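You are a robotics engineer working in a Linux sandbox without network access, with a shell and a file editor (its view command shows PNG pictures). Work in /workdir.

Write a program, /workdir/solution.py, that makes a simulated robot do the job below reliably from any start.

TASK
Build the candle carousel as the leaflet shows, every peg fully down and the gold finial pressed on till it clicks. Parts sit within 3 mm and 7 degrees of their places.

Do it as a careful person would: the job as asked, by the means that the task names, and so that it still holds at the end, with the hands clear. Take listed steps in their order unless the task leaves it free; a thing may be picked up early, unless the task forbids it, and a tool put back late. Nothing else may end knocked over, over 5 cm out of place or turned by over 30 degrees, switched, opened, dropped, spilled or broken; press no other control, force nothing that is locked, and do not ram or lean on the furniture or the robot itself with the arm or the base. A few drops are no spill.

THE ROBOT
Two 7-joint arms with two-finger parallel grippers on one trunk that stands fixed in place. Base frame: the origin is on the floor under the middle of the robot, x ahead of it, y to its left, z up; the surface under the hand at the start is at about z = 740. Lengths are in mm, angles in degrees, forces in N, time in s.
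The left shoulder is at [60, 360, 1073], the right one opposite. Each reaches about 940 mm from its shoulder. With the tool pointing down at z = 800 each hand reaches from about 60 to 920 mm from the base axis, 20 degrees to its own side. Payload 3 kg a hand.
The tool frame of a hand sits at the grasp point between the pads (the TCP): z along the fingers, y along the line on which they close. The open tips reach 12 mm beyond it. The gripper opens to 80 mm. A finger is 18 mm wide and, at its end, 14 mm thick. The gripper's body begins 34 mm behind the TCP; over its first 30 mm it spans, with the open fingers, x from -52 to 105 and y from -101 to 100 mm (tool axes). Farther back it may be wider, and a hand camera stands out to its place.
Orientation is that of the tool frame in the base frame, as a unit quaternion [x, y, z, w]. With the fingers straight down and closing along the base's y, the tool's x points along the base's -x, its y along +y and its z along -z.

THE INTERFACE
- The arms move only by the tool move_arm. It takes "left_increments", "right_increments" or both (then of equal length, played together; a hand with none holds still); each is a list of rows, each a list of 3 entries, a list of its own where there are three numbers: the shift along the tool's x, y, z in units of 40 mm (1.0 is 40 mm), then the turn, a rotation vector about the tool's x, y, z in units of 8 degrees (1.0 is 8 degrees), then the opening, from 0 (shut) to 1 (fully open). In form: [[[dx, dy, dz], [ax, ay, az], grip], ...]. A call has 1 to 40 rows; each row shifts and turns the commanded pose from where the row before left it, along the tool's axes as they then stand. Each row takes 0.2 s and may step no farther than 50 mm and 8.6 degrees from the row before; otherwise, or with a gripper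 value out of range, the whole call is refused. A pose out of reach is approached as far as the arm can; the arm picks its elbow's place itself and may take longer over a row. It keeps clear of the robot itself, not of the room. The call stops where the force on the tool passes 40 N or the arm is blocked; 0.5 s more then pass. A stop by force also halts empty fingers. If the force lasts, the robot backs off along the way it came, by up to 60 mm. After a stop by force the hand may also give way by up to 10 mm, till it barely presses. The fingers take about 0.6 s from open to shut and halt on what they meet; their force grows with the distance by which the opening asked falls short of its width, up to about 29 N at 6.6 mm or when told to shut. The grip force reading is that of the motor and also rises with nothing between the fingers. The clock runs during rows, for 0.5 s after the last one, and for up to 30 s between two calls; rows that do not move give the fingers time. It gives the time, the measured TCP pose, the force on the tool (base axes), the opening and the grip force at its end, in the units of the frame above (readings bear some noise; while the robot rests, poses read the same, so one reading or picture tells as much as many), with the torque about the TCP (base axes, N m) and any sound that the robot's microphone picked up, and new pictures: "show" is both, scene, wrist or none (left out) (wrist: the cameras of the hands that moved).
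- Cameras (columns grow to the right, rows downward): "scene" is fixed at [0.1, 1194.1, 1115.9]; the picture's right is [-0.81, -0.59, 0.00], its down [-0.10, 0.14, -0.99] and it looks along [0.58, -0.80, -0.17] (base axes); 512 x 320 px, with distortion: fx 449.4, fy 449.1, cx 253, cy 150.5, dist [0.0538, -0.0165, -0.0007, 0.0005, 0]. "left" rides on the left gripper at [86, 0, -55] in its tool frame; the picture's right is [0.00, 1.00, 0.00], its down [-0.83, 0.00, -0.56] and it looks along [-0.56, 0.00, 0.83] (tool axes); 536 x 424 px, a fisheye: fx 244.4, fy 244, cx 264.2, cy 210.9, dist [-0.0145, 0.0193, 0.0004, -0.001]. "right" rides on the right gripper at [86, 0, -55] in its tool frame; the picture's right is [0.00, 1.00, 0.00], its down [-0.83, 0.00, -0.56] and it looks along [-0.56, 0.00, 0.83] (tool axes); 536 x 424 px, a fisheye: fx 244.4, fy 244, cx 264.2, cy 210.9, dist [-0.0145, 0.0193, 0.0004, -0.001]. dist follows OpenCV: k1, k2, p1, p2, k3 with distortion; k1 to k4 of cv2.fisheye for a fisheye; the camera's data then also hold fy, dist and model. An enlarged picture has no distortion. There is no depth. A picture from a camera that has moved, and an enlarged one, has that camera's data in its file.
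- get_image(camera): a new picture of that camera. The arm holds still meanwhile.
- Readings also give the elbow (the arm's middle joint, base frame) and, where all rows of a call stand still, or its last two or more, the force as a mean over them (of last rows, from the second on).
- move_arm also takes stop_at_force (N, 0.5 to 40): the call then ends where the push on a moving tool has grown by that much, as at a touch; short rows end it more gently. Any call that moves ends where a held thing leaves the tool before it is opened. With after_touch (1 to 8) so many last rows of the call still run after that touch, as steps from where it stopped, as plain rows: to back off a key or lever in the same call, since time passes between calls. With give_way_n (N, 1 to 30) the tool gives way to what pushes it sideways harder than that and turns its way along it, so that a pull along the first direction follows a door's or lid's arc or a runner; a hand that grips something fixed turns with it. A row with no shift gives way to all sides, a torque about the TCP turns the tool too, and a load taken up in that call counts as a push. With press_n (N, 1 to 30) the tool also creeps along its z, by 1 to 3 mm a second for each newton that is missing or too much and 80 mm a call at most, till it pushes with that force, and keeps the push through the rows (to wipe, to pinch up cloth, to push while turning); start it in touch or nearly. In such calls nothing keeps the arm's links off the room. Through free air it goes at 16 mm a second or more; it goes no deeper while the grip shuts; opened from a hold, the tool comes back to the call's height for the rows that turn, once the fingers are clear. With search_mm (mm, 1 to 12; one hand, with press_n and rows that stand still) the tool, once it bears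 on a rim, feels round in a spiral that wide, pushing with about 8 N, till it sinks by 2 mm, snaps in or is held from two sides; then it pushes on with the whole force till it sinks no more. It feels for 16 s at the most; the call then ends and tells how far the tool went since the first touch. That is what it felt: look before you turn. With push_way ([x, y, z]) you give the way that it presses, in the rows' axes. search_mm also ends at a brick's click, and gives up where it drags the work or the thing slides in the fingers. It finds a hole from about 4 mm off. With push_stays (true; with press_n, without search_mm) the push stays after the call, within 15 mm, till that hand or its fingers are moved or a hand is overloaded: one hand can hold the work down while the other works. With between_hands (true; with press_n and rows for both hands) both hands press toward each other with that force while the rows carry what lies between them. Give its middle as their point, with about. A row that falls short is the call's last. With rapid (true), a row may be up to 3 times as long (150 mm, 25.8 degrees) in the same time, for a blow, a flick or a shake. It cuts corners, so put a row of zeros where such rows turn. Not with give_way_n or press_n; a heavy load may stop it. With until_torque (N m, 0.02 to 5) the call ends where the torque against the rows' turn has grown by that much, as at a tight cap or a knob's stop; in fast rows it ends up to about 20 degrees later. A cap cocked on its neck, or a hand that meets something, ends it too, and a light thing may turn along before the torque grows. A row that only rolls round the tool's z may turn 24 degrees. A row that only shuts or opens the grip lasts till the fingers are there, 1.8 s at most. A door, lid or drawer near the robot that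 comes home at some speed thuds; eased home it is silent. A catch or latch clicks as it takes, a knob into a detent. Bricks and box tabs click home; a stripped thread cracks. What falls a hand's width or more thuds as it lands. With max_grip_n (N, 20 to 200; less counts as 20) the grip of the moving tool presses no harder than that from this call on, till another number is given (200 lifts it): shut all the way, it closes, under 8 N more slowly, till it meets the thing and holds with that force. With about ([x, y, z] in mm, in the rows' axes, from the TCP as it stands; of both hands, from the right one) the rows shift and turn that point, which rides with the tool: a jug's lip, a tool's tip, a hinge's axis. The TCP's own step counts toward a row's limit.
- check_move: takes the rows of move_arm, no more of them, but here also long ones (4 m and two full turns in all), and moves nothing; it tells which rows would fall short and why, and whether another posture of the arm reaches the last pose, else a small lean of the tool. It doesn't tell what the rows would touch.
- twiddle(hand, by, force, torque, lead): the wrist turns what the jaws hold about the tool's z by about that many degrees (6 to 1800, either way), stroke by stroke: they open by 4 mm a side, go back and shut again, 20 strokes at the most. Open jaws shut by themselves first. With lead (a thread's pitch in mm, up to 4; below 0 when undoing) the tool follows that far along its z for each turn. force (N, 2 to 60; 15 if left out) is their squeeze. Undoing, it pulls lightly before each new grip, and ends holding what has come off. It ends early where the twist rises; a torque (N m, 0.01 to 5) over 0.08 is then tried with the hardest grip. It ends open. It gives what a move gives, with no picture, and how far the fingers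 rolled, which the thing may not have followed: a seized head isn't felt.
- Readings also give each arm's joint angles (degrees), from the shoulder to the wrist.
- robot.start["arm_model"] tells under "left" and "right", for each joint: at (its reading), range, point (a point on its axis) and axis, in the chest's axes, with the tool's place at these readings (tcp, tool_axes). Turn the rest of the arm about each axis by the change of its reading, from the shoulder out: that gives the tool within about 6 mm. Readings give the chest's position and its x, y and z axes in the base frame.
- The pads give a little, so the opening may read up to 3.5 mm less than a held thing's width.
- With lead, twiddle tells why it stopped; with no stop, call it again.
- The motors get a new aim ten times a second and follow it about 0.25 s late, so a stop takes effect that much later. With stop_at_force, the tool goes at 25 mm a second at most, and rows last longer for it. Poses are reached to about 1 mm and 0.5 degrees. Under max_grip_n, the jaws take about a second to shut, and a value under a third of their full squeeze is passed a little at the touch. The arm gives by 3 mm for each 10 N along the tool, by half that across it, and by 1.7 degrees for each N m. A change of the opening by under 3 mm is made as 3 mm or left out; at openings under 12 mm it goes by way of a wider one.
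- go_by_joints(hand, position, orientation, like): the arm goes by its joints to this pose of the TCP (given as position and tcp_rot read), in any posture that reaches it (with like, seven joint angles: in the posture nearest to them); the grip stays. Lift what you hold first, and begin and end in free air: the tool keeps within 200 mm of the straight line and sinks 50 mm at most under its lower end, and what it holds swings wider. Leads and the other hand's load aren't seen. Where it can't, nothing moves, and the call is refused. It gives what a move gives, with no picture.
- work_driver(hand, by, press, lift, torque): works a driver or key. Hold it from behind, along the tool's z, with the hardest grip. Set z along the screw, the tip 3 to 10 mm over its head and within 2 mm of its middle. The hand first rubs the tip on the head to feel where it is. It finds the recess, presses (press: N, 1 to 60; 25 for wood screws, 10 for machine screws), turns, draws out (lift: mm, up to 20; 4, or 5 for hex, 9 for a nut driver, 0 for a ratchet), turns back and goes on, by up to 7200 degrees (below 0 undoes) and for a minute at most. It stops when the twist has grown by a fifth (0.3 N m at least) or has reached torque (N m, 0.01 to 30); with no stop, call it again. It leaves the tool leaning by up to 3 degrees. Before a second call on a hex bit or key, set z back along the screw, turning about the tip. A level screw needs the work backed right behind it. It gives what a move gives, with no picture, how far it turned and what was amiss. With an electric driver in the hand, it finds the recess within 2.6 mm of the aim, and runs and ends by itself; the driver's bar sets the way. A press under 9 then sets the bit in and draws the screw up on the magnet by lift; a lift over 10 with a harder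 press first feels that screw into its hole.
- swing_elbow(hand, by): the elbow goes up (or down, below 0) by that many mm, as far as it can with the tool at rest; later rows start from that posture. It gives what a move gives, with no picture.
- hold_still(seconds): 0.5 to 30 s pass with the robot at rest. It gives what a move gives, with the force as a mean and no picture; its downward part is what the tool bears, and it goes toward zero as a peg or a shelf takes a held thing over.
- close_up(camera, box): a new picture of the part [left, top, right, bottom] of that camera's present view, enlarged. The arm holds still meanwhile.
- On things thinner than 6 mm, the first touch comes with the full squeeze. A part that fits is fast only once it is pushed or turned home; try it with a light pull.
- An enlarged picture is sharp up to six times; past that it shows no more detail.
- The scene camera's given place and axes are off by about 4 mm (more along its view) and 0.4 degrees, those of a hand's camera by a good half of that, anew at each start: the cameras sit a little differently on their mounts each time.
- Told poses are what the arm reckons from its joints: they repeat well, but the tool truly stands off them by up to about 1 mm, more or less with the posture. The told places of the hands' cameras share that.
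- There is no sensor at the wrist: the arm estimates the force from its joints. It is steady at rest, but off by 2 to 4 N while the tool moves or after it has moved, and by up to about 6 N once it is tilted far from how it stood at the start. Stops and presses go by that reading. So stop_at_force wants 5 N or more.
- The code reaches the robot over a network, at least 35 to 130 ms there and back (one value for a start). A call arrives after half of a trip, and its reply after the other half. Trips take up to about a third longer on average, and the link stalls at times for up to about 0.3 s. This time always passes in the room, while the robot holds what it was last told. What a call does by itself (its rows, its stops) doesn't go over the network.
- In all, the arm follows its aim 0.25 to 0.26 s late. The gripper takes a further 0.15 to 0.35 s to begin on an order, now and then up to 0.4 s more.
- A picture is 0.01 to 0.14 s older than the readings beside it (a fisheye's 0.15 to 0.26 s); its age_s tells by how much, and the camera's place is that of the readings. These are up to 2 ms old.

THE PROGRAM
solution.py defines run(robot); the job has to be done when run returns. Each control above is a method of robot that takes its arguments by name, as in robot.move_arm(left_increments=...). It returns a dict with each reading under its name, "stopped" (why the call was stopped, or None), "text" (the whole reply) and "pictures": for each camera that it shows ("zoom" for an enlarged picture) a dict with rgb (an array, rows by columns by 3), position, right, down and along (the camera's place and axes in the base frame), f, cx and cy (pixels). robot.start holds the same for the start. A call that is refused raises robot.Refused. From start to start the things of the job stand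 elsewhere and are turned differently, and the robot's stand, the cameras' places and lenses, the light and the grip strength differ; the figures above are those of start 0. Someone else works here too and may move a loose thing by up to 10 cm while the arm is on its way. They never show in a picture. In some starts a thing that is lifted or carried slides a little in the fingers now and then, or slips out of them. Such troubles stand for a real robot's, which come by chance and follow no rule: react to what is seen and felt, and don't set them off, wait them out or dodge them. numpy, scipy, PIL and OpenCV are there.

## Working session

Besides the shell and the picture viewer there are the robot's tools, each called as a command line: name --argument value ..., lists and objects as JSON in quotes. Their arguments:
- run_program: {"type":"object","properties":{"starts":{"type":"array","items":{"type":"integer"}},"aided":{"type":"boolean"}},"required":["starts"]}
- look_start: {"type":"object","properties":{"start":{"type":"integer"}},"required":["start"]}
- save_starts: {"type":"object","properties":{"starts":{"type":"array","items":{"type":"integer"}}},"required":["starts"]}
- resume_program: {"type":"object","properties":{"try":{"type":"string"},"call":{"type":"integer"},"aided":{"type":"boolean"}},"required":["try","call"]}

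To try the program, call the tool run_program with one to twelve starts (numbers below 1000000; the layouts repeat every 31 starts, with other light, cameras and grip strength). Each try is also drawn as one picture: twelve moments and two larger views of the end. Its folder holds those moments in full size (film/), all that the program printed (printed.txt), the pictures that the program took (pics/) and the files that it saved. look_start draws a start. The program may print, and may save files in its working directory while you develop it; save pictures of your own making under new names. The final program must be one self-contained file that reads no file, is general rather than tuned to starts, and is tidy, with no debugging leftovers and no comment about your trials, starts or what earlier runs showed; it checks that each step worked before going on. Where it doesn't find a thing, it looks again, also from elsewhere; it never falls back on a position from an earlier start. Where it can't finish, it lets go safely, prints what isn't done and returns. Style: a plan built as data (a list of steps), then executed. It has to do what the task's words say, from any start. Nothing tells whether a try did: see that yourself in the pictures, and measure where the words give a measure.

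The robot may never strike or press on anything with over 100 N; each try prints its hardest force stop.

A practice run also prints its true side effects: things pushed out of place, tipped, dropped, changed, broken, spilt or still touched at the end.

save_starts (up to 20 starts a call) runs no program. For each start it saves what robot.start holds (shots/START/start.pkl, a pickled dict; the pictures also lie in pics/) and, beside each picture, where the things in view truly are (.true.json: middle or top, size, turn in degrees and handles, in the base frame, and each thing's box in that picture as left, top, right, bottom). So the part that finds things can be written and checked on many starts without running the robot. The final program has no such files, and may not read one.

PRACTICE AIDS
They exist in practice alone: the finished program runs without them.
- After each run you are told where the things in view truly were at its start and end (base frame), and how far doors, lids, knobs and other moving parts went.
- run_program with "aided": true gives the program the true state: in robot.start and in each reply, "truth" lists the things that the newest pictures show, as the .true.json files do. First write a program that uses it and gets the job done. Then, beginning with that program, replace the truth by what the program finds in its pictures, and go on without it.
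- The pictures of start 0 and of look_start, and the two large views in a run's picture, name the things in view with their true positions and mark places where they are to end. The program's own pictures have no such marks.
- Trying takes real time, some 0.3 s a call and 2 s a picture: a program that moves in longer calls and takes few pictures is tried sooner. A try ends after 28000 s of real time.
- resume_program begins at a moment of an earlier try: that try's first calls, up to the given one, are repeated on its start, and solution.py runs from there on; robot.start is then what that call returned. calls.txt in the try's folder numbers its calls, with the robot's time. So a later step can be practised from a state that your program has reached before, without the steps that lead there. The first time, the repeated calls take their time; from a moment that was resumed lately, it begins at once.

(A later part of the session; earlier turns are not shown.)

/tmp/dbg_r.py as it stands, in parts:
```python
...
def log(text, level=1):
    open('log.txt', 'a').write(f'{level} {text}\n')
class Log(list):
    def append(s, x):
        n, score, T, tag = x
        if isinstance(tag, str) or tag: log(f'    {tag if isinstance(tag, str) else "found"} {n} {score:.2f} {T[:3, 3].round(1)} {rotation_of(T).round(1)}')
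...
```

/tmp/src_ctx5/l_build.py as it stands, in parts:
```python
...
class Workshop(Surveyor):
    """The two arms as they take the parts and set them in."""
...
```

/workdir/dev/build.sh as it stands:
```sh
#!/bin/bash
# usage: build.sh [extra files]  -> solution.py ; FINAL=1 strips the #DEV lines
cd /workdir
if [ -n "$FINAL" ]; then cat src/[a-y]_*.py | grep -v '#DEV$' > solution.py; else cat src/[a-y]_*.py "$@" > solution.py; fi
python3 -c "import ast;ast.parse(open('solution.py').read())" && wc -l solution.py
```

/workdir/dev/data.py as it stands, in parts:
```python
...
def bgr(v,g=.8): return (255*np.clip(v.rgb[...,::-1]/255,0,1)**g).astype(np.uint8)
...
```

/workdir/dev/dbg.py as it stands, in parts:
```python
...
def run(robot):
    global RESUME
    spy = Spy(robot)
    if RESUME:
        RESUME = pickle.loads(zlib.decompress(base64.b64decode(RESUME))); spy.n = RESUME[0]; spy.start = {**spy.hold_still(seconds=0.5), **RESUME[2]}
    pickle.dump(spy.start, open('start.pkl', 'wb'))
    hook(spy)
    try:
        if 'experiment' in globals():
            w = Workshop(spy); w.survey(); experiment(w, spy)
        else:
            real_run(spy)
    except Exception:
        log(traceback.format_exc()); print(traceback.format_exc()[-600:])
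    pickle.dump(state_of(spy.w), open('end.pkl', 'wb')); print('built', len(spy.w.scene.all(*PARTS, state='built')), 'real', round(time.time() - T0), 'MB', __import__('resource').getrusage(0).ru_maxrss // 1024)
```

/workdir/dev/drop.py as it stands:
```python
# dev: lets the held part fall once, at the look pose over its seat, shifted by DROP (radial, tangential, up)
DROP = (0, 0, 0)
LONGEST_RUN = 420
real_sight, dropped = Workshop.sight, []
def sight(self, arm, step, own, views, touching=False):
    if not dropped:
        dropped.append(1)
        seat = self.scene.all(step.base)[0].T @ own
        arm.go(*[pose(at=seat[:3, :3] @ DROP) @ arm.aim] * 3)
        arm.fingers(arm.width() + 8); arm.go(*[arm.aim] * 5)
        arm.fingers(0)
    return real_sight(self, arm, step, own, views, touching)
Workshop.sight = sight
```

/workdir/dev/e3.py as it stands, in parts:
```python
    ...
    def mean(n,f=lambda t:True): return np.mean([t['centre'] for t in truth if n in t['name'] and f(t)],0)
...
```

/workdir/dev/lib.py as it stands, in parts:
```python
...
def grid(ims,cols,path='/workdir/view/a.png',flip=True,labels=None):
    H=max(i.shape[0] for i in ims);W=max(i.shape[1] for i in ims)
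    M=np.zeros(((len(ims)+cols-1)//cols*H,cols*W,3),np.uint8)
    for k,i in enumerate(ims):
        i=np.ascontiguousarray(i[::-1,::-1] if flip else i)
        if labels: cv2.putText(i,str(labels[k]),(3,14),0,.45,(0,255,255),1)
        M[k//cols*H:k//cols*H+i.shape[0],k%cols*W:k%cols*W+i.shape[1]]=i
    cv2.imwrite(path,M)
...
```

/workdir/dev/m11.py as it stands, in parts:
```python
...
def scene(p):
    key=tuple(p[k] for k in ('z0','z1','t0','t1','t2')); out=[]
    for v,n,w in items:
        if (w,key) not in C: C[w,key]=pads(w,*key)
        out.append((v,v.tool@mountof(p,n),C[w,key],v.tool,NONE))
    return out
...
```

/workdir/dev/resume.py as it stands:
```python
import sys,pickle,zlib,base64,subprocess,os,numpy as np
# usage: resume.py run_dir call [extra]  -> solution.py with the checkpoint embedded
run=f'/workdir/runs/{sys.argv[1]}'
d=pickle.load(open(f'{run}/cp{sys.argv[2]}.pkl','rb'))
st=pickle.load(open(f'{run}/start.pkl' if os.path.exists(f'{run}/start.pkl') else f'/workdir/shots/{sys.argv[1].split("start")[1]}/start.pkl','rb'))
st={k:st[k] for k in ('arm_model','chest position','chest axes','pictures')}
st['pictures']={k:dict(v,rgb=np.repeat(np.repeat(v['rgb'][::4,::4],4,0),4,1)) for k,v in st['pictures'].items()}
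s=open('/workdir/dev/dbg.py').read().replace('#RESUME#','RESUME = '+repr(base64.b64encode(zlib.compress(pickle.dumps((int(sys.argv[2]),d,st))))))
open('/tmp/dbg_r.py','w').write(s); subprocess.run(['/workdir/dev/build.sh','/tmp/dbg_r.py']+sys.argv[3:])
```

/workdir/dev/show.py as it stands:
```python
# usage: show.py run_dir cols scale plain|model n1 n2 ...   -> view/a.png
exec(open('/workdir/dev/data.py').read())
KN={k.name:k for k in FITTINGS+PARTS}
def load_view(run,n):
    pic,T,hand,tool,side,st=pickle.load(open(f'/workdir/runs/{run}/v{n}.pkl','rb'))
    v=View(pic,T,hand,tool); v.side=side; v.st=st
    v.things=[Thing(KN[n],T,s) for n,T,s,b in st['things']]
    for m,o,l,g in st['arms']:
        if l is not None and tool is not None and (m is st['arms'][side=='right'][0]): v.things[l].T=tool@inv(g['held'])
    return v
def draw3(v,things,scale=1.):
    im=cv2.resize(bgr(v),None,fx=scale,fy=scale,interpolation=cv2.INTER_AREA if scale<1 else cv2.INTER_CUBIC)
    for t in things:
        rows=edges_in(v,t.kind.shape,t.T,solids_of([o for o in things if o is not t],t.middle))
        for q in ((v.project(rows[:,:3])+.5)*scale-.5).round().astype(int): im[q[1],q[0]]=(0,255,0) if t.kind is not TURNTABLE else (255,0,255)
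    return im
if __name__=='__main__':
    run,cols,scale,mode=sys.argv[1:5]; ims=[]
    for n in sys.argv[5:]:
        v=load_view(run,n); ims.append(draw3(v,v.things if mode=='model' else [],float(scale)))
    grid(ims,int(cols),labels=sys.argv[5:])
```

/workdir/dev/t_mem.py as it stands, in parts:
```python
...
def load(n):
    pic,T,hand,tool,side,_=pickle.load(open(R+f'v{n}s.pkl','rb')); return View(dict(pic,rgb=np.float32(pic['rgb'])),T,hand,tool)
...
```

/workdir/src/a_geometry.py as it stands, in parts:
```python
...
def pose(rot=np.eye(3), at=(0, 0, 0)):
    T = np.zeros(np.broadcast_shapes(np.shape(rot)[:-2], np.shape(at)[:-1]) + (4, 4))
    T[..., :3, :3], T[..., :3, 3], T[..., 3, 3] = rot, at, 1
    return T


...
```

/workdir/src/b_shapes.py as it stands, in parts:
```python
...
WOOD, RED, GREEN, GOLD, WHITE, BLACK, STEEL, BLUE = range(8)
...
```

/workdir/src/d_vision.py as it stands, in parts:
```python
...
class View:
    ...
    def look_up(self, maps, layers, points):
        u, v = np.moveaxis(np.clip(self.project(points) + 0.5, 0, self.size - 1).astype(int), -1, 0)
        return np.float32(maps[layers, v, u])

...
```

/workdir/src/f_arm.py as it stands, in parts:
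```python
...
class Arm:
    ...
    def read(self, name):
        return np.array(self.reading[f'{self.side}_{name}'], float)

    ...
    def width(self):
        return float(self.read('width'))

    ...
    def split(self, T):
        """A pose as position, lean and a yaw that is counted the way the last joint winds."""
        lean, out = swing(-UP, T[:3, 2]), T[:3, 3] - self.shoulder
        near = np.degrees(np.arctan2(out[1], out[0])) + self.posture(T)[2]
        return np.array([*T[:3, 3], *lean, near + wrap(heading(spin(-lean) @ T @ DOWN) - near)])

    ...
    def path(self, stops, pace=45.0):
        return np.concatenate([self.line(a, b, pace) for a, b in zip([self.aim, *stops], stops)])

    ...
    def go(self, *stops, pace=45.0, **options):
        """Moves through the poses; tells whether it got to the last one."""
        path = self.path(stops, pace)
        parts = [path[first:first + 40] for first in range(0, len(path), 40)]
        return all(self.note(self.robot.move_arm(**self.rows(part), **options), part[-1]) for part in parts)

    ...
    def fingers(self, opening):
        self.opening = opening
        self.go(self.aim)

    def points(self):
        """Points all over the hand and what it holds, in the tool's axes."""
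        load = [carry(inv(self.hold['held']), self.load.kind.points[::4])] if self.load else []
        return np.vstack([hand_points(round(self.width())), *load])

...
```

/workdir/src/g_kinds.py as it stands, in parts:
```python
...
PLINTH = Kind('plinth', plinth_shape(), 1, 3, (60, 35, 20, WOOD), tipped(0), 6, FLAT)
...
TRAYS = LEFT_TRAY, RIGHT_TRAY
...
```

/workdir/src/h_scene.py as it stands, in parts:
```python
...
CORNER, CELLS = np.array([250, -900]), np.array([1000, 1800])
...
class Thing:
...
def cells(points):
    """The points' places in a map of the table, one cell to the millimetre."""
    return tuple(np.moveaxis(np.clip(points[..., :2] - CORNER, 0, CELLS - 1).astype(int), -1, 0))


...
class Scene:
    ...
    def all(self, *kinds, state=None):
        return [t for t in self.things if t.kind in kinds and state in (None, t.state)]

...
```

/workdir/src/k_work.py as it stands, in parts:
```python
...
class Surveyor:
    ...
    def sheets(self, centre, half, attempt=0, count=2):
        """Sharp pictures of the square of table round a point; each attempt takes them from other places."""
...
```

```bash
cd /workdir; sed -i 's/^    global RESUME$/    global RESUME, T0\n    T0 = time.time()/' dev/dbg.py; python dev/resume.py 033_start211 449 dev/drop.py
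```

```text
2478 solution.py
```

resume_program --try "033_start211" --call 449

```text
start 211: the program ran to its end; ended at 979 s after 99 calls; force stops 0; side effects: none; picture: runs/035_start211/film.png
truly, at the start (base frame, mm): carousel plinth middle [652.0, 85.0, 756.0], turned -136.0 degrees; carousel turntable middle [854.0, 429.0, 810.0], turned 126.0 degrees; carousel snowman middle [549.0, 385.0, 778.0], turned -28.0 degrees; carousel snowman middle [601.0, 358.0, 778.0], turned -155.0 degrees; carousel snowman middle [640.0, 439.0, 778.0], turned 0.0 degrees; carousel pillar middle [561.0, 484.0, 801.0], turned -89.0 degrees; carousel pillar middle [616.0, 485.0, 801.0], turned -89.0 degrees; carousel pillar middle [671.0, 486.0, 801.0], turned -89.0 degrees; carousel canopy middle [700.0, 344.0, 760.0], turned -89.0 degrees; vane hub middle [788.0, -293.0, 764.0], turned -48.0 degrees; carousel vane middle [542.0, -179.0, 763.0], turned -92.0 degrees; carousel vane middle [592.0, -181.0, 763.0], turned -92.0 degrees; carousel vane middle [642.0, -182.0, 763.0], turned -92.0 degrees; carousel vane middle [692.0, -183.0, 763.0], turned -92.0 degrees; carousel vane middle [742.0, -185.0, 763.0], turned -92.0 degrees; carousel vane middle [792.0, -186.0, 763.0], turned -92.0 degrees
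truly, at the end (base frame, mm): carousel plinth middle [632.0, 76.0, 756.0], turned -135.0 degrees; carousel turntable middle [632.0, 76.0, 818.0], turned -15.0 degrees; carousel snowman middle [611.0, 97.0, 793.0], turned -114.0 degrees; carousel snowman middle [661.0, 83.0, 793.0], turned -162.0 degrees; carousel snowman middle [624.0, 47.0, 793.0], turned -21.0 degrees; carousel pillar middle [567.0, 58.0, 800.0], turned 144.0 degrees; carousel pillar middle [650.0, 141.0, 800.0], turned -118.0 degrees; carousel pillar middle [681.0, 28.0, 800.0], turned -144.0 degrees; carousel canopy middle [645.0, 63.0, 844.0], turned -135.0 degrees; vane hub middle [632.0, 75.0, 886.0], turned 164.0 degrees; carousel vane middle [583.0, 27.0, 889.0], turned -135.0 degrees; carousel vane middle [697.0, 57.0, 895.0], turned -16.0 degrees; carousel vane middle [641.0, -182.0, 762.0], turned -92.0 degrees; carousel vane middle [566.0, 93.0, 890.0], turned 164.0 degrees; carousel vane middle [741.0, -185.0, 762.0], turned -92.0 degrees; carousel vane middle [791.0, -186.0, 762.0], turned -92.0 degrees
a part slipped out of the left hand.
 line 2287, in attempt
    action(self, *arguments)
    ~~~~~~^^^^^^^^^^^^^^^^^^
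  File "solution.py", line 2266, in advance
    if not (self.fetch(step, things) or any(map(self.rake, things))
            ~~~~~~~~~~^^^^^^^^^^^^^^
  File "solution.py", line 2428, in f
    if self.troubles >= ABORT or time.time() - T0 > LONGEST_RUN or max([t.layings for t in self.scene.things] + [0]) > 3: raise RuntimeError('dev abort')
                                                                                                                          ^^^^^^^^^^^^^^^^^^^^^^^^^^^^^^^
RuntimeError: dev abort

built 15 real 488 MB 298
```

```bash
cd /workdir; grep '^1' runs/035_start211/log.txt | cut -c3-130 | sed 's/ \[0. 0. 0.\]//g' | head -50; ls runs/035_start211/v*
```

```text
CP 450 survey   real 2 MB (116, 116)
CP 450 draw_near   real 2 MB (116, 116)
CP 450 true_up   real 2 MB (116, 116)
CP 450 set_in ['vane'] [619.  63. 893.] tilt 1 blind 0.0 real 2 MB (210, 162)
    TROUBLE a part slipped out of the left hand 0.00
CP 460 look_for   real 37 MB (252, 115)
CP 460 scan   real 37 MB (252, 115)
    correct plinth 0.40 [632.9  75.6 739.7] [  0.    0.  -45.4]
CP 474 scan   real 82 MB (252, 196)
    correct plinth 0.39 [633.1  75.8 739.7] [  0.   -0.  -45.4]
CP 488 scan   real 141 MB (252, 185)
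    correct right tray 0.56 [ 665.5 -242.3  740. ] [ 0.   0.  -1.5]
CP 504 scan   real 228 MB (263, 244)
    correct left tray 0.55 [678.4 395.9 740. ] [0. 0. 1.]
CP 520 scan   real 333 MB (285, 253)
    correct plinth 0.42 [632.7  75.4 739.7] [  0.   -0.  -45.4]
CP 534 scan   real 419 MB (294, 257)
    found vane 0.38 [592.3 305.5 772. ] [-87.5 -92.   50.2]
CP 548 fetch ['vane']  real 488 MB (298, 242)
Traceback (most recent call last):
runs/035_start211/v453.pkl
runs/035_start211/v455.pkl
runs/035_start211/v467s.pkl
runs/035_start211/v474s.pkl
runs/035_start211/v481s.pkl
runs/035_start211/v488s.pkl
runs/035_start211/v497s.pkl
runs/035_start211/v504s.pkl
runs/035_start211/v513s.pkl
runs/035_start211/v520s.pkl
runs/035_start211/v527s.pkl
runs/035_start211/v534s.pkl
runs/035_start211/v541s.pkl
runs/035_start211/v548s.pkl
```

View /workdir/runs/035_start211/film.png

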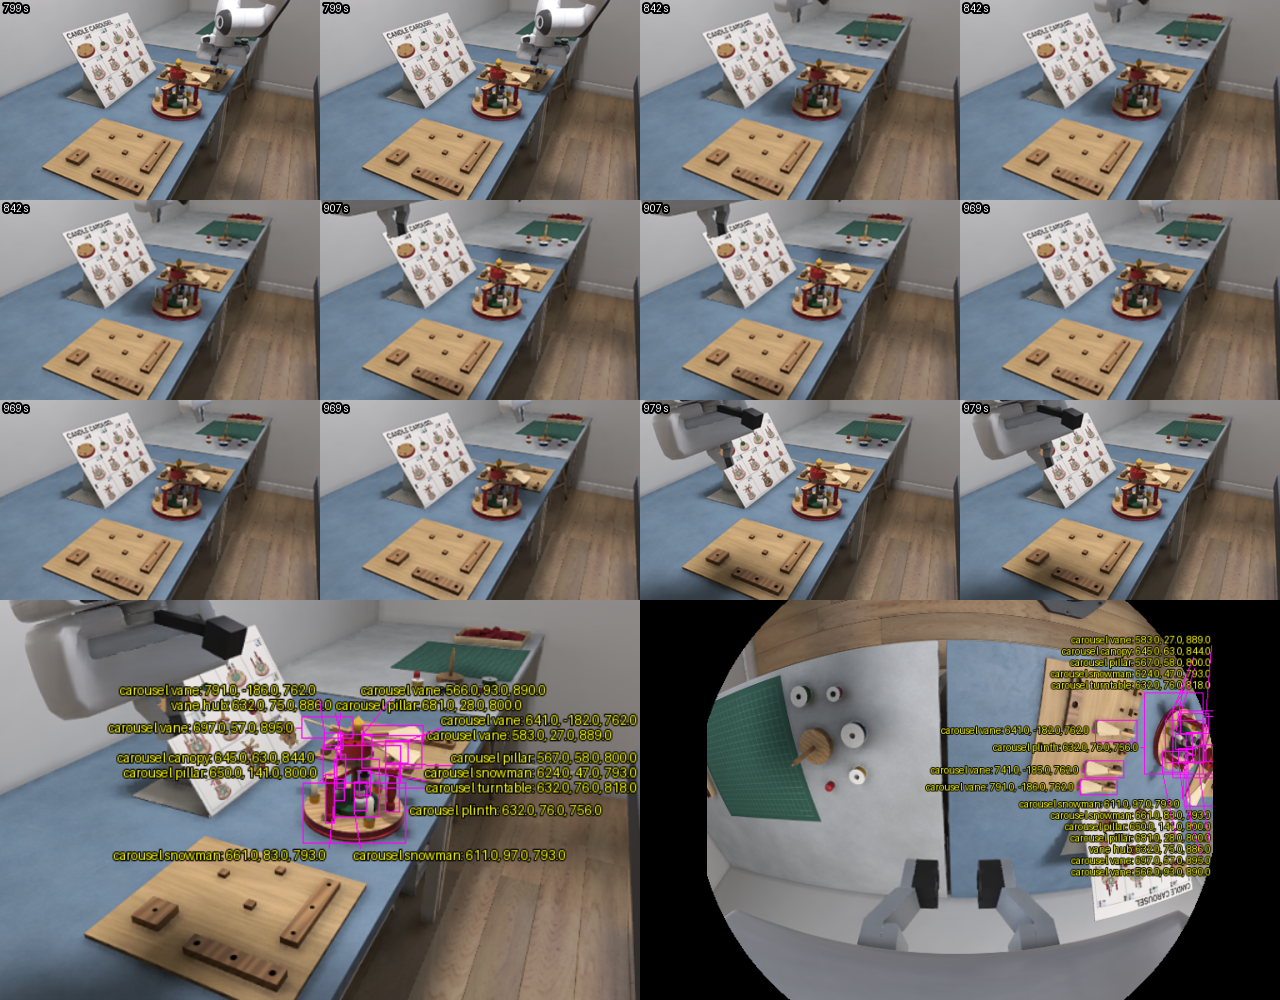

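```bash
cd /workdir; cat > dev/drop.py <<'E'
# dev: lets the held part fall once, at the look pose over its seat, shifted by DROP (radial, tangential, up)
DROP = (0, 0, 0)
LONGEST_RUN, RECOVER = 420, False
real_sight, dropped = Workshop.sight, []
def sight(self, arm, step, own, views, touching=False):
    if not dropped:
        dropped.append(1)
        seat = self.scene.all(step.base)[0].T @ own
        arm.go(*[pose(at=seat[:3, :3] @ DROP) @ arm.aim] * 3)
        arm.fingers(arm.width() + 8); arm.go(*[arm.aim] * 5)
        try: arm.fingers(0)
        except Trouble:
            if RECOVER: raise
            self.sheets(self.scene.all(step.kind, state='lost')[0].middle, 250, 2)
            for t in getattr(arm.robot, 'truth', []) and arm.robot.truth: 
                if step.kind.name in str(t): log(f'TRUTH {t}')
            raise RuntimeError('stop')
    return real_sight(self, arm, step, own, views, touching)
Workshop.sight = sight
E
echo "DROP=(0,38,0)" > /tmp/d.py; python dev/resume.py 033_start211 449 dev/drop.py /tmp/d.py
```

```text
2485 solution.py
```

resume_program --try "033_start211" --call 449

```text
start 211: the program ran to its end; ended at 822 s after 24 calls; force stops 0; side effects: none; picture: runs/036_start211/film.png
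truly, at the start (base frame, mm): carousel plinth middle [652.0, 85.0, 756.0], turned -136.0 degrees; carousel turntable middle [854.0, 429.0, 810.0], turned 126.0 degrees; carousel snowman middle [549.0, 385.0, 778.0], turned -28.0 degrees; carousel snowman middle [601.0, 358.0, 778.0], turned -155.0 degrees; carousel snowman middle [640.0, 439.0, 778.0], turned 0.0 degrees; carousel pillar middle [561.0, 484.0, 801.0], turned -89.0 degrees; carousel pillar middle [616.0, 485.0, 801.0], turned -89.0 degrees; carousel pillar middle [671.0, 486.0, 801.0], turned -89.0 degrees; carousel canopy middle [700.0, 344.0, 760.0], turned -89.0 degrees; vane hub middle [788.0, -293.0, 764.0], turned -48.0 degrees; carousel vane middle [542.0, -179.0, 763.0], turned -92.0 degrees; carousel vane middle [592.0, -181.0, 763.0], turned -92.0 degrees; carousel vane middle [642.0, -182.0, 763.0], turned -92.0 degrees; carousel vane middle [692.0, -183.0, 763.0], turned -92.0 degrees; carousel vane middle [742.0, -185.0, 763.0], turned -92.0 degrees; carousel vane middle [792.0, -186.0, 763.0], turned -92.0 degrees
truly, at the end (base frame, mm): carousel plinth middle [632.0, 76.0, 756.0], turned -135.0 degrees; carousel turntable middle [632.0, 76.0, 818.0], turned -15.0 degrees; carousel snowman middle [611.0, 97.0, 793.0], turned -114.0 degrees; carousel snowman middle [661.0, 83.0, 793.0], turned -162.0 degrees; carousel snowman middle [624.0, 47.0, 793.0], turned -20.0 degrees; carousel pillar middle [567.0, 58.0, 800.0], turned 144.0 degrees; carousel pillar middle [650.0, 141.0, 800.0], turned -118.0 degrees; carousel pillar middle [681.0, 28.0, 800.0], turned -144.0 degrees; carousel canopy middle [645.0, 63.0, 844.0], turned -135.0 degrees; vane hub middle [632.0, 76.0, 885.0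], turned 164.0 degrees; carousel vane middle [599.0, 17.0, 772.0], turned -173.0 degrees; carousel vane middle [698.0, 58.0, 893.0], turned -16.0 degrees; carousel vane middle [641.0, -182.0, 762.0], turned -92.0 degrees; carousel vane middle [566.0, 94.0, 892.0], turned 165.0 degrees; carousel vane middle [741.0, -185.0, 762.0], turned -92.0 degrees; carousel vane middle [791.0, -186.0, 762.0], turned -92.0 degrees
         ~~~~~~~~~~~^^^^^^^^^^^^^^^^^
  File "solution.py", line 2429, in f
    return real(self, *a, **k)
  File "solution.py", line 2243, in set_in
    self.feel_in(arm, step, own)
    ~~~~~~~~~~~~^^^^^^^^^^^^^^^^
  File "solution.py", line 2172, in feel_in
    seat, height = self.sight(arm, step, own, views), step.depth + 8
                   ~~~~~~~~~~^^^^^^^^^^^^^^^^^^^^^^^
  File "solution.py", line 2480, in sight
    for t in getattr(arm.robot, 'truth', []) and arm.robot.truth:
             ^^^^^^^^^^^^^^^^^^^^^^^^^^^^^^^^^^^^^^^^^^^^^^^^^^^
TypeError: 'function' object is not iterable

built 15 real 70 MB 251
```

```bash
cd /workdir; echo "DROP=(0,-8,0)" > /tmp/d.py; python dev/resume.py 033_start211 449 dev/drop.py /tmp/d.py
```

```text
2485 solution.py
```

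resume_program --try "033_start211" --call 449

```text
start 211: the program ran to its end; ended at 823 s after 24 calls; force stops 0; side effects: cc vane0 on the floor; picture: runs/037_start211/film.png
truly, at the start (base frame, mm): carousel plinth middle [652.0, 85.0, 756.0], turned -136.0 degrees; carousel turntable middle [854.0, 429.0, 810.0], turned 126.0 degrees; carousel snowman middle [549.0, 385.0, 778.0], turned -28.0 degrees; carousel snowman middle [601.0, 358.0, 778.0], turned -155.0 degrees; carousel snowman middle [640.0, 439.0, 778.0], turned 0.0 degrees; carousel pillar middle [561.0, 484.0, 801.0], turned -89.0 degrees; carousel pillar middle [616.0, 485.0, 801.0], turned -89.0 degrees; carousel pillar middle [671.0, 486.0, 801.0], turned -89.0 degrees; carousel canopy middle [700.0, 344.0, 760.0], turned -89.0 degrees; vane hub middle [788.0, -293.0, 764.0], turned -48.0 degrees; carousel vane middle [542.0, -179.0, 763.0], turned -92.0 degrees; carousel vane middle [592.0, -181.0, 763.0], turned -92.0 degrees; carousel vane middle [642.0, -182.0, 763.0], turned -92.0 degrees; carousel vane middle [692.0, -183.0, 763.0], turned -92.0 degrees; carousel vane middle [742.0, -185.0, 763.0], turned -92.0 degrees; carousel vane middle [792.0, -186.0, 763.0], turned -92.0 degrees
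truly, at the end (base frame, mm): carousel plinth middle [632.0, 76.0, 756.0], turned -135.0 degrees; carousel turntable middle [632.0, 76.0, 818.0], turned -15.0 degrees; carousel snowman middle [611.0, 97.0, 793.0], turned -114.0 degrees; carousel snowman middle [661.0, 83.0, 793.0], turned -162.0 degrees; carousel snowman middle [624.0, 47.0, 793.0], turned -21.0 degrees; carousel pillar middle [567.0, 58.0, 800.0], turned 144.0 degrees; carousel pillar middle [650.0, 141.0, 800.0], turned -118.0 degrees; carousel pillar middle [681.0, 28.0, 800.0], turned -144.0 degrees; carousel canopy middle [645.0, 63.0, 844.0], turned -135.0 degrees; vane hub middle [632.0, 76.0, 885.0], turned 164.0 degrees; carousel vane middle [240.0, -337.0, 6.0], turned -118.0 degrees; carousel vane middle [698.0, 57.0, 893.0], turned -16.0 degrees; carousel vane middle [641.0, -182.0, 762.0], turned -92.0 degrees; carousel vane middle [566.0, 94.0, 892.0], turned 164.0 degrees; carousel vane middle [741.0, -185.0, 762.0], turned -92.0 degrees; carousel vane middle [791.0, -186.0, 762.0], turned -92.0 degrees
         ~~~~~~~~~~~^^^^^^^^^^^^^^^^^
  File "solution.py", line 2429, in f
    return real(self, *a, **k)
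  File "solution.py", line 2243, in set_in
    self.feel_in(arm, step, own)
    ~~~~~~~~~~~~^^^^^^^^^^^^^^^^
  File "solution.py", line 2172, in feel_in
    seat, height = self.sight(arm, step, own, views), step.depth + 8
                   ~~~~~~~~~~^^^^^^^^^^^^^^^^^^^^^^^
  File "solution.py", line 2480, in sight
    for t in getattr(arm.robot, 'truth', []) and arm.robot.truth:
             ^^^^^^^^^^^^^^^^^^^^^^^^^^^^^^^^^^^^^^^^^^^^^^^^^^^
TypeError: 'function' object is not iterable

built 15 real 74 MB 257
```

```bash
cd /workdir; echo "DROP=(0,-38,0)" > /tmp/d.py; python dev/resume.py 033_start211 449 dev/drop.py /tmp/d.py
```

```text
2485 solution.py
```

resume_program --try "033_start211" --call 449

```text
start 211: the program ran to its end; ended at 823 s after 24 calls; force stops 0; side effects: cc vane0 on the floor; picture: runs/038_start211/film.png
truly, at the start (base frame, mm): carousel plinth middle [652.0, 85.0, 756.0], turned -136.0 degrees; carousel turntable middle [854.0, 429.0, 810.0], turned 126.0 degrees; carousel snowman middle [549.0, 385.0, 778.0], turned -28.0 degrees; carousel snowman middle [601.0, 358.0, 778.0], turned -155.0 degrees; carousel snowman middle [640.0, 439.0, 778.0], turned 0.0 degrees; carousel pillar middle [561.0, 484.0, 801.0], turned -89.0 degrees; carousel pillar middle [616.0, 485.0, 801.0], turned -89.0 degrees; carousel pillar middle [671.0, 486.0, 801.0], turned -89.0 degrees; carousel canopy middle [700.0, 344.0, 760.0], turned -89.0 degrees; vane hub middle [788.0, -293.0, 764.0], turned -48.0 degrees; carousel vane middle [542.0, -179.0, 763.0], turned -92.0 degrees; carousel vane middle [592.0, -181.0, 763.0], turned -92.0 degrees; carousel vane middle [642.0, -182.0, 763.0], turned -92.0 degrees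; carousel vane middle [692.0, -183.0, 763.0], turned -92.0 degrees; carousel vane middle [742.0, -185.0, 763.0], turned -92.0 degrees; carousel vane middle [792.0, -186.0, 763.0], turned -92.0 degrees
truly, at the end (base frame, mm): carousel plinth middle [632.0, 76.0, 756.0], turned -135.0 degrees; carousel turntable middle [632.0, 76.0, 818.0], turned -15.0 degrees; carousel snowman middle [611.0, 97.0, 793.0], turned -114.0 degrees; carousel snowman middle [661.0, 83.0, 793.0], turned -162.0 degrees; carousel snowman middle [624.0, 47.0, 793.0], turned -21.0 degrees; carousel pillar middle [567.0, 58.0, 800.0], turned 144.0 degrees; carousel pillar middle [650.0, 141.0, 800.0], turned -118.0 degrees; carousel pillar middle [681.0, 28.0, 800.0], turned -144.0 degrees; carousel canopy middle [645.0, 63.0, 844.0], turned -135.0 degrees; vane hub middle [632.0, 76.0, 886.0], turned 164.0 degrees; carousel vane middle [260.0, 28.0, 11.0], turned -119.0 degrees; carousel vane middle [698.0, 58.0, 895.0], turned -16.0 degrees; carousel vane middle [641.0, -182.0, 762.0], turned -92.0 degrees; carousel vane middle [566.0, 94.0, 890.0], turned 164.0 degrees; carousel vane middle [741.0, -185.0, 762.0], turned -92.0 degrees; carousel vane middle [791.0, -186.0, 762.0], turned -92.0 degrees
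         ~~~~~~~~~~~^^^^^^^^^^^^^^^^^
  File "solution.py", line 2429, in f
    return real(self, *a, **k)
  File "solution.py", line 2243, in set_in
    self.feel_in(arm, step, own)
    ~~~~~~~~~~~~^^^^^^^^^^^^^^^^
  File "solution.py", line 2172, in feel_in
    seat, height = self.sight(arm, step, own, views), step.depth + 8
                   ~~~~~~~~~~^^^^^^^^^^^^^^^^^^^^^^^
  File "solution.py", line 2480, in sight
    for t in getattr(arm.robot, 'truth', []) and arm.robot.truth:
             ^^^^^^^^^^^^^^^^^^^^^^^^^^^^^^^^^^^^^^^^^^^^^^^^^^^
TypeError: 'function' object is not iterable

built 15 real 53 MB 258
```

```bash
cd /workdir; echo "DROP=(40,10,5)" > /tmp/d.py; python dev/resume.py 033_start211 449 dev/drop.py /tmp/d.py
```

```text
2485 solution.py
```

resume_program --try "033_start211" --call 449

```text
start 211: the program ran to its end; ended at 822 s after 24 calls; force stops 0; side effects: none; picture: runs/039_start211/film.png
truly, at the start (base frame, mm): carousel plinth middle [652.0, 85.0, 756.0], turned -136.0 degrees; carousel turntable middle [854.0, 429.0, 810.0], turned 126.0 degrees; carousel snowman middle [549.0, 385.0, 778.0], turned -28.0 degrees; carousel snowman middle [601.0, 358.0, 778.0], turned -155.0 degrees; carousel snowman middle [640.0, 439.0, 778.0], turned 0.0 degrees; carousel pillar middle [561.0, 484.0, 801.0], turned -89.0 degrees; carousel pillar middle [616.0, 485.0, 801.0], turned -89.0 degrees; carousel pillar middle [671.0, 486.0, 801.0], turned -89.0 degrees; carousel canopy middle [700.0, 344.0, 760.0], turned -89.0 degrees; vane hub middle [788.0, -293.0, 764.0], turned -48.0 degrees; carousel vane middle [542.0, -179.0, 763.0], turned -92.0 degrees; carousel vane middle [592.0, -181.0, 763.0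], turned -92.0 degrees; carousel vane middle [642.0, -182.0, 763.0], turned -92.0 degrees; carousel vane middle [692.0, -183.0, 763.0], turned -92.0 degrees; carousel vane middle [742.0, -185.0, 763.0], turned -92.0 degrees; carousel vane middle [792.0, -186.0, 763.0], turned -92.0 degrees
truly, at the end (base frame, mm): carousel plinth middle [632.0, 76.0, 756.0], turned -135.0 degrees; carousel turntable middle [632.0, 76.0, 818.0], turned -15.0 degrees; carousel snowman middle [611.0, 97.0, 793.0], turned -114.0 degrees; carousel snowman middle [661.0, 83.0, 793.0], turned -162.0 degrees; carousel snowman middle [624.0, 47.0, 793.0], turned -21.0 degrees; carousel pillar middle [567.0, 58.0, 800.0], turned 144.0 degrees; carousel pillar middle [650.0, 141.0, 800.0], turned -118.0 degrees; carousel pillar middle [681.0, 28.0, 800.0], turned -144.0 degrees; carousel canopy middle [645.0, 63.0, 844.0], turned -135.0 degrees; vane hub middle [632.0, 76.0, 885.0], turned 164.0 degrees; carousel vane middle [563.0, -13.0, 762.0], turned -131.0 degrees; carousel vane middle [698.0, 58.0, 893.0], turned -16.0 degrees; carousel vane middle [641.0, -182.0, 762.0], turned -92.0 degrees; carousel vane middle [566.0, 94.0, 892.0], turned 165.0 degrees; carousel vane middle [741.0, -185.0, 762.0], turned -92.0 degrees; carousel vane middle [791.0, -186.0, 762.0], turned -92.0 degrees
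         ~~~~~~~~~~~^^^^^^^^^^^^^^^^^
  File "solution.py", line 2429, in f
    return real(self, *a, **k)
  File "solution.py", line 2243, in set_in
    self.feel_in(arm, step, own)
    ~~~~~~~~~~~~^^^^^^^^^^^^^^^^
  File "solution.py", line 2172, in feel_in
    seat, height = self.sight(arm, step, own, views), step.depth + 8
                   ~~~~~~~~~~^^^^^^^^^^^^^^^^^^^^^^^
  File "solution.py", line 2480, in sight
    for t in getattr(arm.robot, 'truth', []) and arm.robot.truth:
             ^^^^^^^^^^^^^^^^^^^^^^^^^^^^^^^^^^^^^^^^^^^^^^^^^^^
TypeError: 'function' object is not iterable

built 15 real 72 MB 262
```

```bash
cd /workdir; echo "DROP=(2,3,-14)" > /tmp/d.py; python dev/resume.py 033_start211 449 dev/drop.py /tmp/d.py
```

```text
2485 solution.py
```

resume_program --try "033_start211" --call 449

```text
start 211: the program ran to its end; ended at 822 s after 24 calls; force stops 0; side effects: cc vane0 on the floor; picture: runs/040_start211/film.png
truly, at the start (base frame, mm): carousel plinth middle [652.0, 85.0, 756.0], turned -136.0 degrees; carousel turntable middle [854.0, 429.0, 810.0], turned 126.0 degrees; carousel snowman middle [549.0, 385.0, 778.0], turned -28.0 degrees; carousel snowman middle [601.0, 358.0, 778.0], turned -155.0 degrees; carousel snowman middle [640.0, 439.0, 778.0], turned 0.0 degrees; carousel pillar middle [561.0, 484.0, 801.0], turned -89.0 degrees; carousel pillar middle [616.0, 485.0, 801.0], turned -89.0 degrees; carousel pillar middle [671.0, 486.0, 801.0], turned -89.0 degrees; carousel canopy middle [700.0, 344.0, 760.0], turned -89.0 degrees; vane hub middle [788.0, -293.0, 764.0], turned -48.0 degrees; carousel vane middle [542.0, -179.0, 763.0], turned -92.0 degrees; carousel vane middle [592.0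, -181.0, 763.0], turned -92.0 degrees; carousel vane middle [642.0, -182.0, 763.0], turned -92.0 degrees; carousel vane middle [692.0, -183.0, 763.0], turned -92.0 degrees; carousel vane middle [742.0, -185.0, 763.0], turned -92.0 degrees; carousel vane middle [792.0, -186.0, 763.0], turned -92.0 degrees
truly, at the end (base frame, mm): carousel plinth middle [632.0, 76.0, 756.0], turned -135.0 degrees; carousel turntable middle [632.0, 76.0, 818.0], turned -15.0 degrees; carousel snowman middle [611.0, 97.0, 793.0], turned -114.0 degrees; carousel snowman middle [661.0, 83.0, 793.0], turned -162.0 degrees; carousel snowman middle [624.0, 47.0, 793.0], turned -21.0 degrees; carousel pillar middle [567.0, 58.0, 800.0], turned 144.0 degrees; carousel pillar middle [650.0, 141.0, 800.0], turned -118.0 degrees; carousel pillar middle [681.0, 28.0, 800.0], turned -144.0 degrees; carousel canopy middle [645.0, 63.0, 844.0], turned -135.0 degrees; vane hub middle [632.0, 76.0, 885.0], turned 164.0 degrees; carousel vane middle [427.0, 82.0, 6.0], turned 6.0 degrees; carousel vane middle [698.0, 57.0, 893.0], turned -16.0 degrees; carousel vane middle [641.0, -182.0, 762.0], turned -92.0 degrees; carousel vane middle [566.0, 94.0, 892.0], turned 165.0 degrees; carousel vane middle [741.0, -185.0, 762.0], turned -92.0 degrees; carousel vane middle [791.0, -186.0, 762.0], turned -92.0 degrees
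         ~~~~~~~~~~~^^^^^^^^^^^^^^^^^
  File "solution.py", line 2429, in f
    return real(self, *a, **k)
  File "solution.py", line 2243, in set_in
    self.feel_in(arm, step, own)
    ~~~~~~~~~~~~^^^^^^^^^^^^^^^^
  File "solution.py", line 2172, in feel_in
    seat, height = self.sight(arm, step, own, views), step.depth + 8
                   ~~~~~~~~~~^^^^^^^^^^^^^^^^^^^^^^^
  File "solution.py", line 2480, in sight
    for t in getattr(arm.robot, 'truth', []) and arm.robot.truth:
             ^^^^^^^^^^^^^^^^^^^^^^^^^^^^^^^^^^^^^^^^^^^^^^^^^^^
TypeError: 'function' object is not iterable

built 15 real 75 MB 262
```

```bash
cd /workdir; for r in 037 038 040 036; do echo == $r; grep -v "^[A-Z ]" runs/${r}_start211/log.txt | grep '^[12]' | cut -c3-170 | sed -n '6,18p'; done; python - <<'E'
exec(open('/workdir/dev/show.py').read().split("if __name__")[0])
import glob
ims=[];L=[]
for r in ('036','039','037','040'):
    for f in sorted(glob.glob(f'runs/{r}_start211/v*s.pkl'))[:1]:
        n=f.split('/v')[-1][:-4]; v=load_view(f'{r}_start211',n); im=bgr(v); c=im.shape[0]//2; ims.append(im[c-260:c+260,c-260:c+260].copy()); L.append(r)
grid(ims,2,labels=L)
E
```

```text
== 037
  #452 t804.9 l n20 [629.4  19.8 954.4] F[-2.1 -1.1  0.2] w8.3 q[  7  29  28  99 -16  55 -94]   
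  #453 picture
  #454 t806.8 l n6 [603.5  46.9 954.4] F[-0.7 -0.5  1.3] w8.3    
  #455 picture
  #456 t808.0 l n3 [598.   52.1 954.3] F[-0.1 -1.9  1.1] w8.3    
  #457 t809.2 l n1 [598.   52.1 954.2] F[-0.1 -2.   1.3] w16.1    heard=thud, thud
  #458 t810.8 l n5 [598.   52.1 954.3] F[-0.4 -1.9  1.2] w16.1    heard=thud, thud
  #459 t812.0 l n1 [598.   52.1 954.3] F[-0.1 -2.1  0.7] w0.0    
  #461 t818.4 l n28 [ 584.7   71.6 1061.9] F[-1.4 -0.7 -0.8] w0.0 q[13 18 16 94  2 82 28]   
  #466 picture
  #468 t822.2 l n11 [ 726.4  106.5 1065.8] F[-3.6  0.2  0.6] w0.0    
  #473 picture
Traceback (most recent call last):
== 038
  #452 t804.9 l n20 [629.4  19.8 954.4] F[-2.1 -1.1  0.2] w8.3 q[  7  29  28  99 -16  55 -94]   
  #453 picture
  #454 t806.8 l n6 [602.9  46.6 954.5] F[-0.3 -0.6  1.6] w8.3    
  #455 picture
  #456 t808.0 l n3 [575.9  73.7 954.7] F[-0.4 -2.5  0.8] w8.3    
  #457 t809.2 l n1 [575.9  73.6 954.7] F[-0.5 -2.3  1.2] w16.1    heard=thud
  #458 t810.8 l n5 [575.9  73.6 954.7] F[-0.5 -2.5  1.3] w16.1    heard=thud
  #459 t812.0 l n1 [576.   73.7 954.7] F[-0.3 -2.6  0.7] w0.0    
  #461 t818.4 l n28 [ 563.1   93.5 1061.9] F[-1.8 -1.3 -0.9] w0.0 q[  8  13  20 102   2  80  27]   
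  #466 picture
  #468 t822.1 l n11 [ 705.1  128.3 1065.4] F[-2.8  0.1  0.5] w0.0    
  #473 picture
Traceback (most recent call last):
== 040
  #452 t804.9 l n20 [629.6  19.8 954.5] F[-2.3 -1.1  0.7] w8.3 q[  7  29  28  99 -17  55 -94]   
  #453 picture
  #454 t806.8 l n6 [603.   46.4 954.6] F[-0.4 -0.5  1.5] w8.3    
  #455 picture
  #456 t808.0 l n3 [603.8  43.7 940.3] F[-1.  -0.8  2.3] w8.3    
  #457 t809.2 l n1 [603.8  43.7 940.3] F[-1.2 -0.7  2.2] w16.1    
  #458 t810.8 l n5 [603.8  43.7 940.3] F[-1.1 -0.7  2.4] w16.1    heard=thud, thud
  #459 t811.9 l n1 [603.8  43.7 940.3] F[-1.1 -0.8  2.4] w0.0    
  #461 t818.3 l n28 [ 591.3   63.8 1062.7] F[-2.  -1.6 -1.1] w0.0 q[14 20 15 92  2 82 29]   
  #466 picture
  #468 t821.9 l n10 [ 705.2   97.9 1064. ] F[-1.8  0.9  1.2] w0.0    
  #473 picture
Traceback (most recent call last):
== 036
  #452 t805.0 l n20 [630.1  20.2 954.4] F[-2.1 -0.3  0.7] w8.3 q[  7  29  28  99 -16  55 -94]   
  #453 picture
  #454 t806.8 l n6 [603.   46.7 954.9] F[-0.8 -0.8  1.5] w8.3    
  #455 picture
  #456 t808.1 l n3 [629.6  19.4 954. ] F[-0.7 -1.6  1.4] w8.3    
  #457 t809.2 l n1 [629.5  19.5 954. ] F[-0.8 -2.   1.8] w16.1    heard=thud
  #458 t810.8 l n5 [629.5  19.5 954. ] F[-0.6 -1.9  1.9] w16.1    
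  #459 t811.8 l n1 [629.6  19.5 954. ] F[-0.6 -1.8  1.7] w0.0    
  #461 t818.2 l n28 [ 616.1   39.  1062.5] F[-2.  -0.6 -0.9] w0.0 q[18 26 12 82  2 85 30]   
  #466 picture
  #468 t821.8 l n10 [ 730.8   74.2 1064.2] F[-1.3  1.4  1.2] w0.0    
  #473 picture
Traceback (most recent call last):
```

View /workdir/view/a.png

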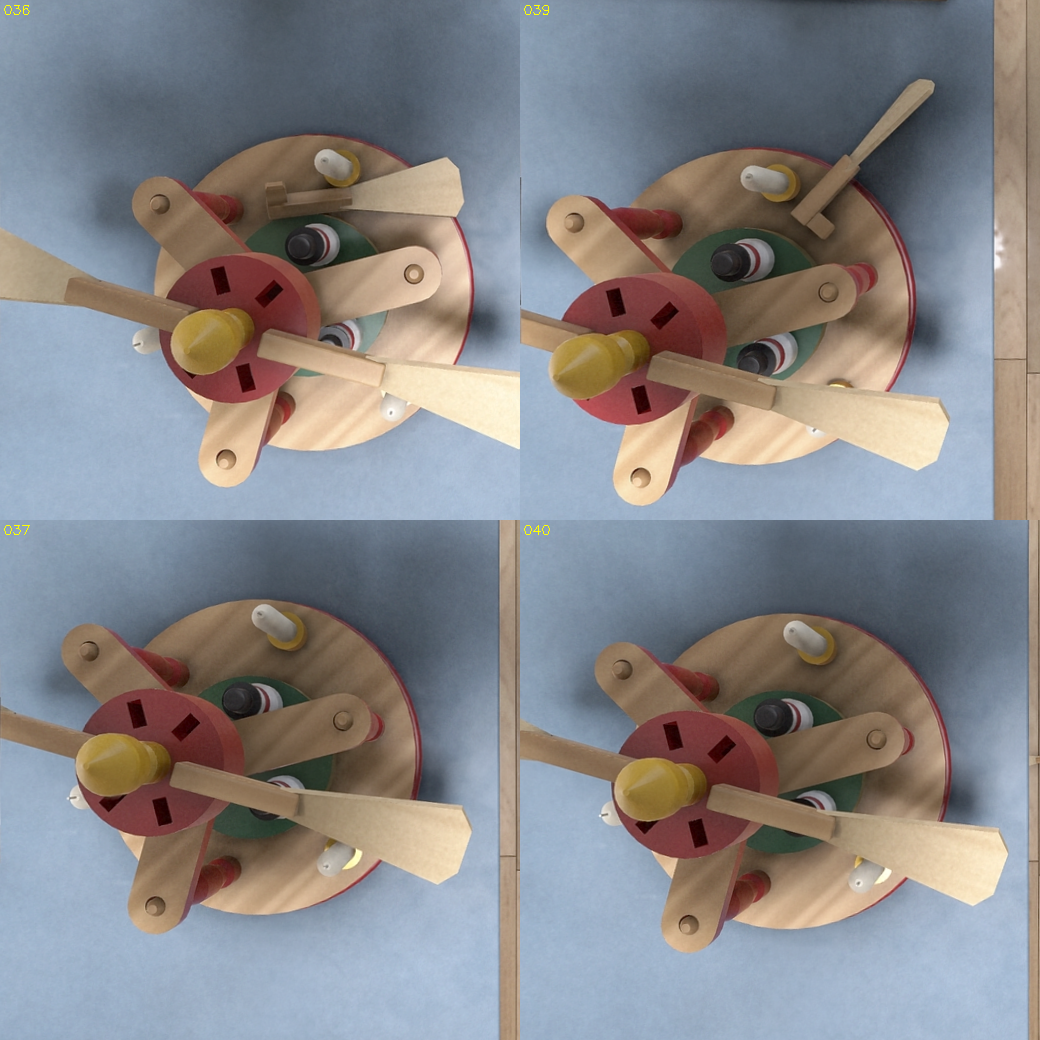

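```bash
cd /workdir; cat > /tmp/edge.py <<'E'
exec(open('/workdir/dev/show.py').read().split("if __name__")[0])
import glob,os
for r in sorted(glob.glob('runs/03[23]_start*')+glob.glob('runs/029_start*')):
    run=os.path.basename(r); d=pickle.load(open(r+'/end.pkl','rb')); th=[Thing(KN[n],T,s) for n,T,s,b in d['things']]
    first=sorted(glob.glob(r+'/cp*.pkl'),key=lambda f:int(f.split('cp')[-1][:-4]))[0]; d0=pickle.load(open(first,'rb')); th0=[Thing(KN[n],T,s) for n,T,s,b in d0['things']]
    tab=np.unpackbits(d['table']).reshape(CELLS); pl=[t for t in th if t.kind is PLINTH][0]; pl0=[t for t in th0 if t.kind is PLINTH][0]
    trays=[t for t in th0 if t.kind in TRAYS]; front=min(t.points[:,0].min() for t in trays)
    out=[]
    for f in sorted(glob.glob(r+'/v*s.pkl'),key=lambda f:int(f.split('/v')[-1][:-5]))[:4:2]:
        v=load_view(run,f.split('/v')[-1][:-4]); c=min(trays,key=lambda t:abs(t.T[1,3]-v.eye[1])).T[:3,3]
        xs=np.arange(c[0]-245,c[0]-100); P=np.dstack(np.meshgrid(xs,c[1]+np.arange(-230,230,4),[740],indexing='ij'))
        b=v.look_up(v.paint,BLUE,P).mean(1); out.append(int(xs[np.argmax(b>.3)]))
    print(run,'edge',out,'mask',CORNER[0]+tab[:,cells(pl.T[:3,3])[1]].argmax(),'front',round(front),'trays',[round(t.T[0,3]) for t in trays],'plinth',pl0.T[:2,3].round(),'->',pl.T[:2,3].round(),'rim-edge',round(pl.T[0,3]-94-np.mean(out)))
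E
python /tmp/edge.py
```

```text
029_start116 edge [542, 542] mask 542 front 576 trays [733, 729] plinth [729. -35.] -> [680.  -5.] rim-edge 44
029_start126 edge [542, 540] mask 540 front 568 trays [744, 719] plinth [761. 140.] -> [642. 123.] rim-edge 7
029_start128 edge [542, 540] mask 540 front 559 trays [745, 726] plinth [725.  51.] -> [640.  65.] rim-edge 5
029_start131 edge [543, 543] mask 540 front 577 trays [746, 733] plinth [687. -77.] -> [650. -46.] rim-edge 13
029_start134 edge [440, 441] mask 434 front 472 trays [646, 639] plinth [632.  19.] -> [632.  18.] rim-edge 97
029_start139 edge [442, 441] mask 437 front 469 trays [629, 630] plinth [683.  50.] -> [659.  38.] rim-edge 124
029_start141 edge [493, 493] mask 492 front 521 trays [672, 697] plinth [670. -26.] -> [671. -26.] rim-edge 84
029_start144 edge [441, 445] mask 438 front 482 trays [647, 633] plinth [652. 138.] -> [611. 103.] rim-edge 74
029_start74 edge [443, 440] mask 435 front 465 trays [629, 648] plinth [661.  80.] -> [642.  65.] rim-edge 106
032_start155 edge [541, 539] mask 539 front 575 trays [744, 741] plinth [739.  99.] -> [661.  39.] rim-edge 27
032_start158 edge [539, 539] mask 538 front 593 trays [743, 743] plinth [763. 141.] -> [640. 100.] rim-edge 7
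032_start163 edge [491, 492] mask 492 front 521 trays [696, 684] plinth [663. 111.] -> [623.  84.] rim-edge 37
032_start164 edge [442, 440] mask 434 front 481 trays [645, 640] plinth [598.  67.] -> [599.  68.] rim-edge 64
032_start169 edge [442, 439] mask 434 front 491 trays [644, 645] plinth [659.  92.] -> [592. 129.] rim-edge 58
032_start177 edge [540, 542] mask 540 front 586 trays [749, 739] plinth [730.  83.] -> [644.  58.] rim-edge 9
032_start179 edge [542, 542] mask 542 front 586 trays [736, 740] plinth [744. 139.] -> [639.  84.] rim-edge 3
032_start183 edge [591, 593] mask 590 front 644 trays [794, 799] plinth [752.  18.] -> [685.   4.] rim-edge -1
032_start185 edge [490, 489] mask 488 front 508 trays [688, 681] plinth [657.  -4.] -> [656.  -6.] rim-edge 73
033_start190 edge [540, 543] mask 538 front 559 trays [746, 725] plinth [726.  49.] -> [636.  77.] rim-edge 0
033_start191 edge [442, 441] mask 438 front 475 trays [643, 633] plinth [642. 119.] -> [619.  97.] rim-edge 84
033_start202 edge [390, 391] mask 328 front 409 trays [594, 569] plinth [606. 162.] -> [447. 185.] rim-edge -37
033_start204 edge [541, 538] mask 536 front 588 trays [741, 745] plinth [689.  -0.] -> [688.  -1.] rim-edge 54
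033_start205 edge [542, 542] mask 541 front 561 trays [745, 722] plinth [781.  74.] -> [646.  64.] rim-edge 10
033_start207 edge [590, 593] mask 589 front 644 trays [794, 800] plinth [781. -11.] -> [686.  -1.] rim-edge 1
033_start211 edge [492, 493] mask 492 front 512 trays [678, 666] plinth [652.  85.] -> [633.  75.] rim-edge 46
033_start213 edge [441, 440] mask 434 front 486 trays [649, 636] plinth [690.  50.] -> [625.  86.] rim-edge 91
033_start214 edge [590, 589] mask 588 front 640 trays [794, 795] plinth [747.  18.] -> [689.   4.] rim-edge 5
```

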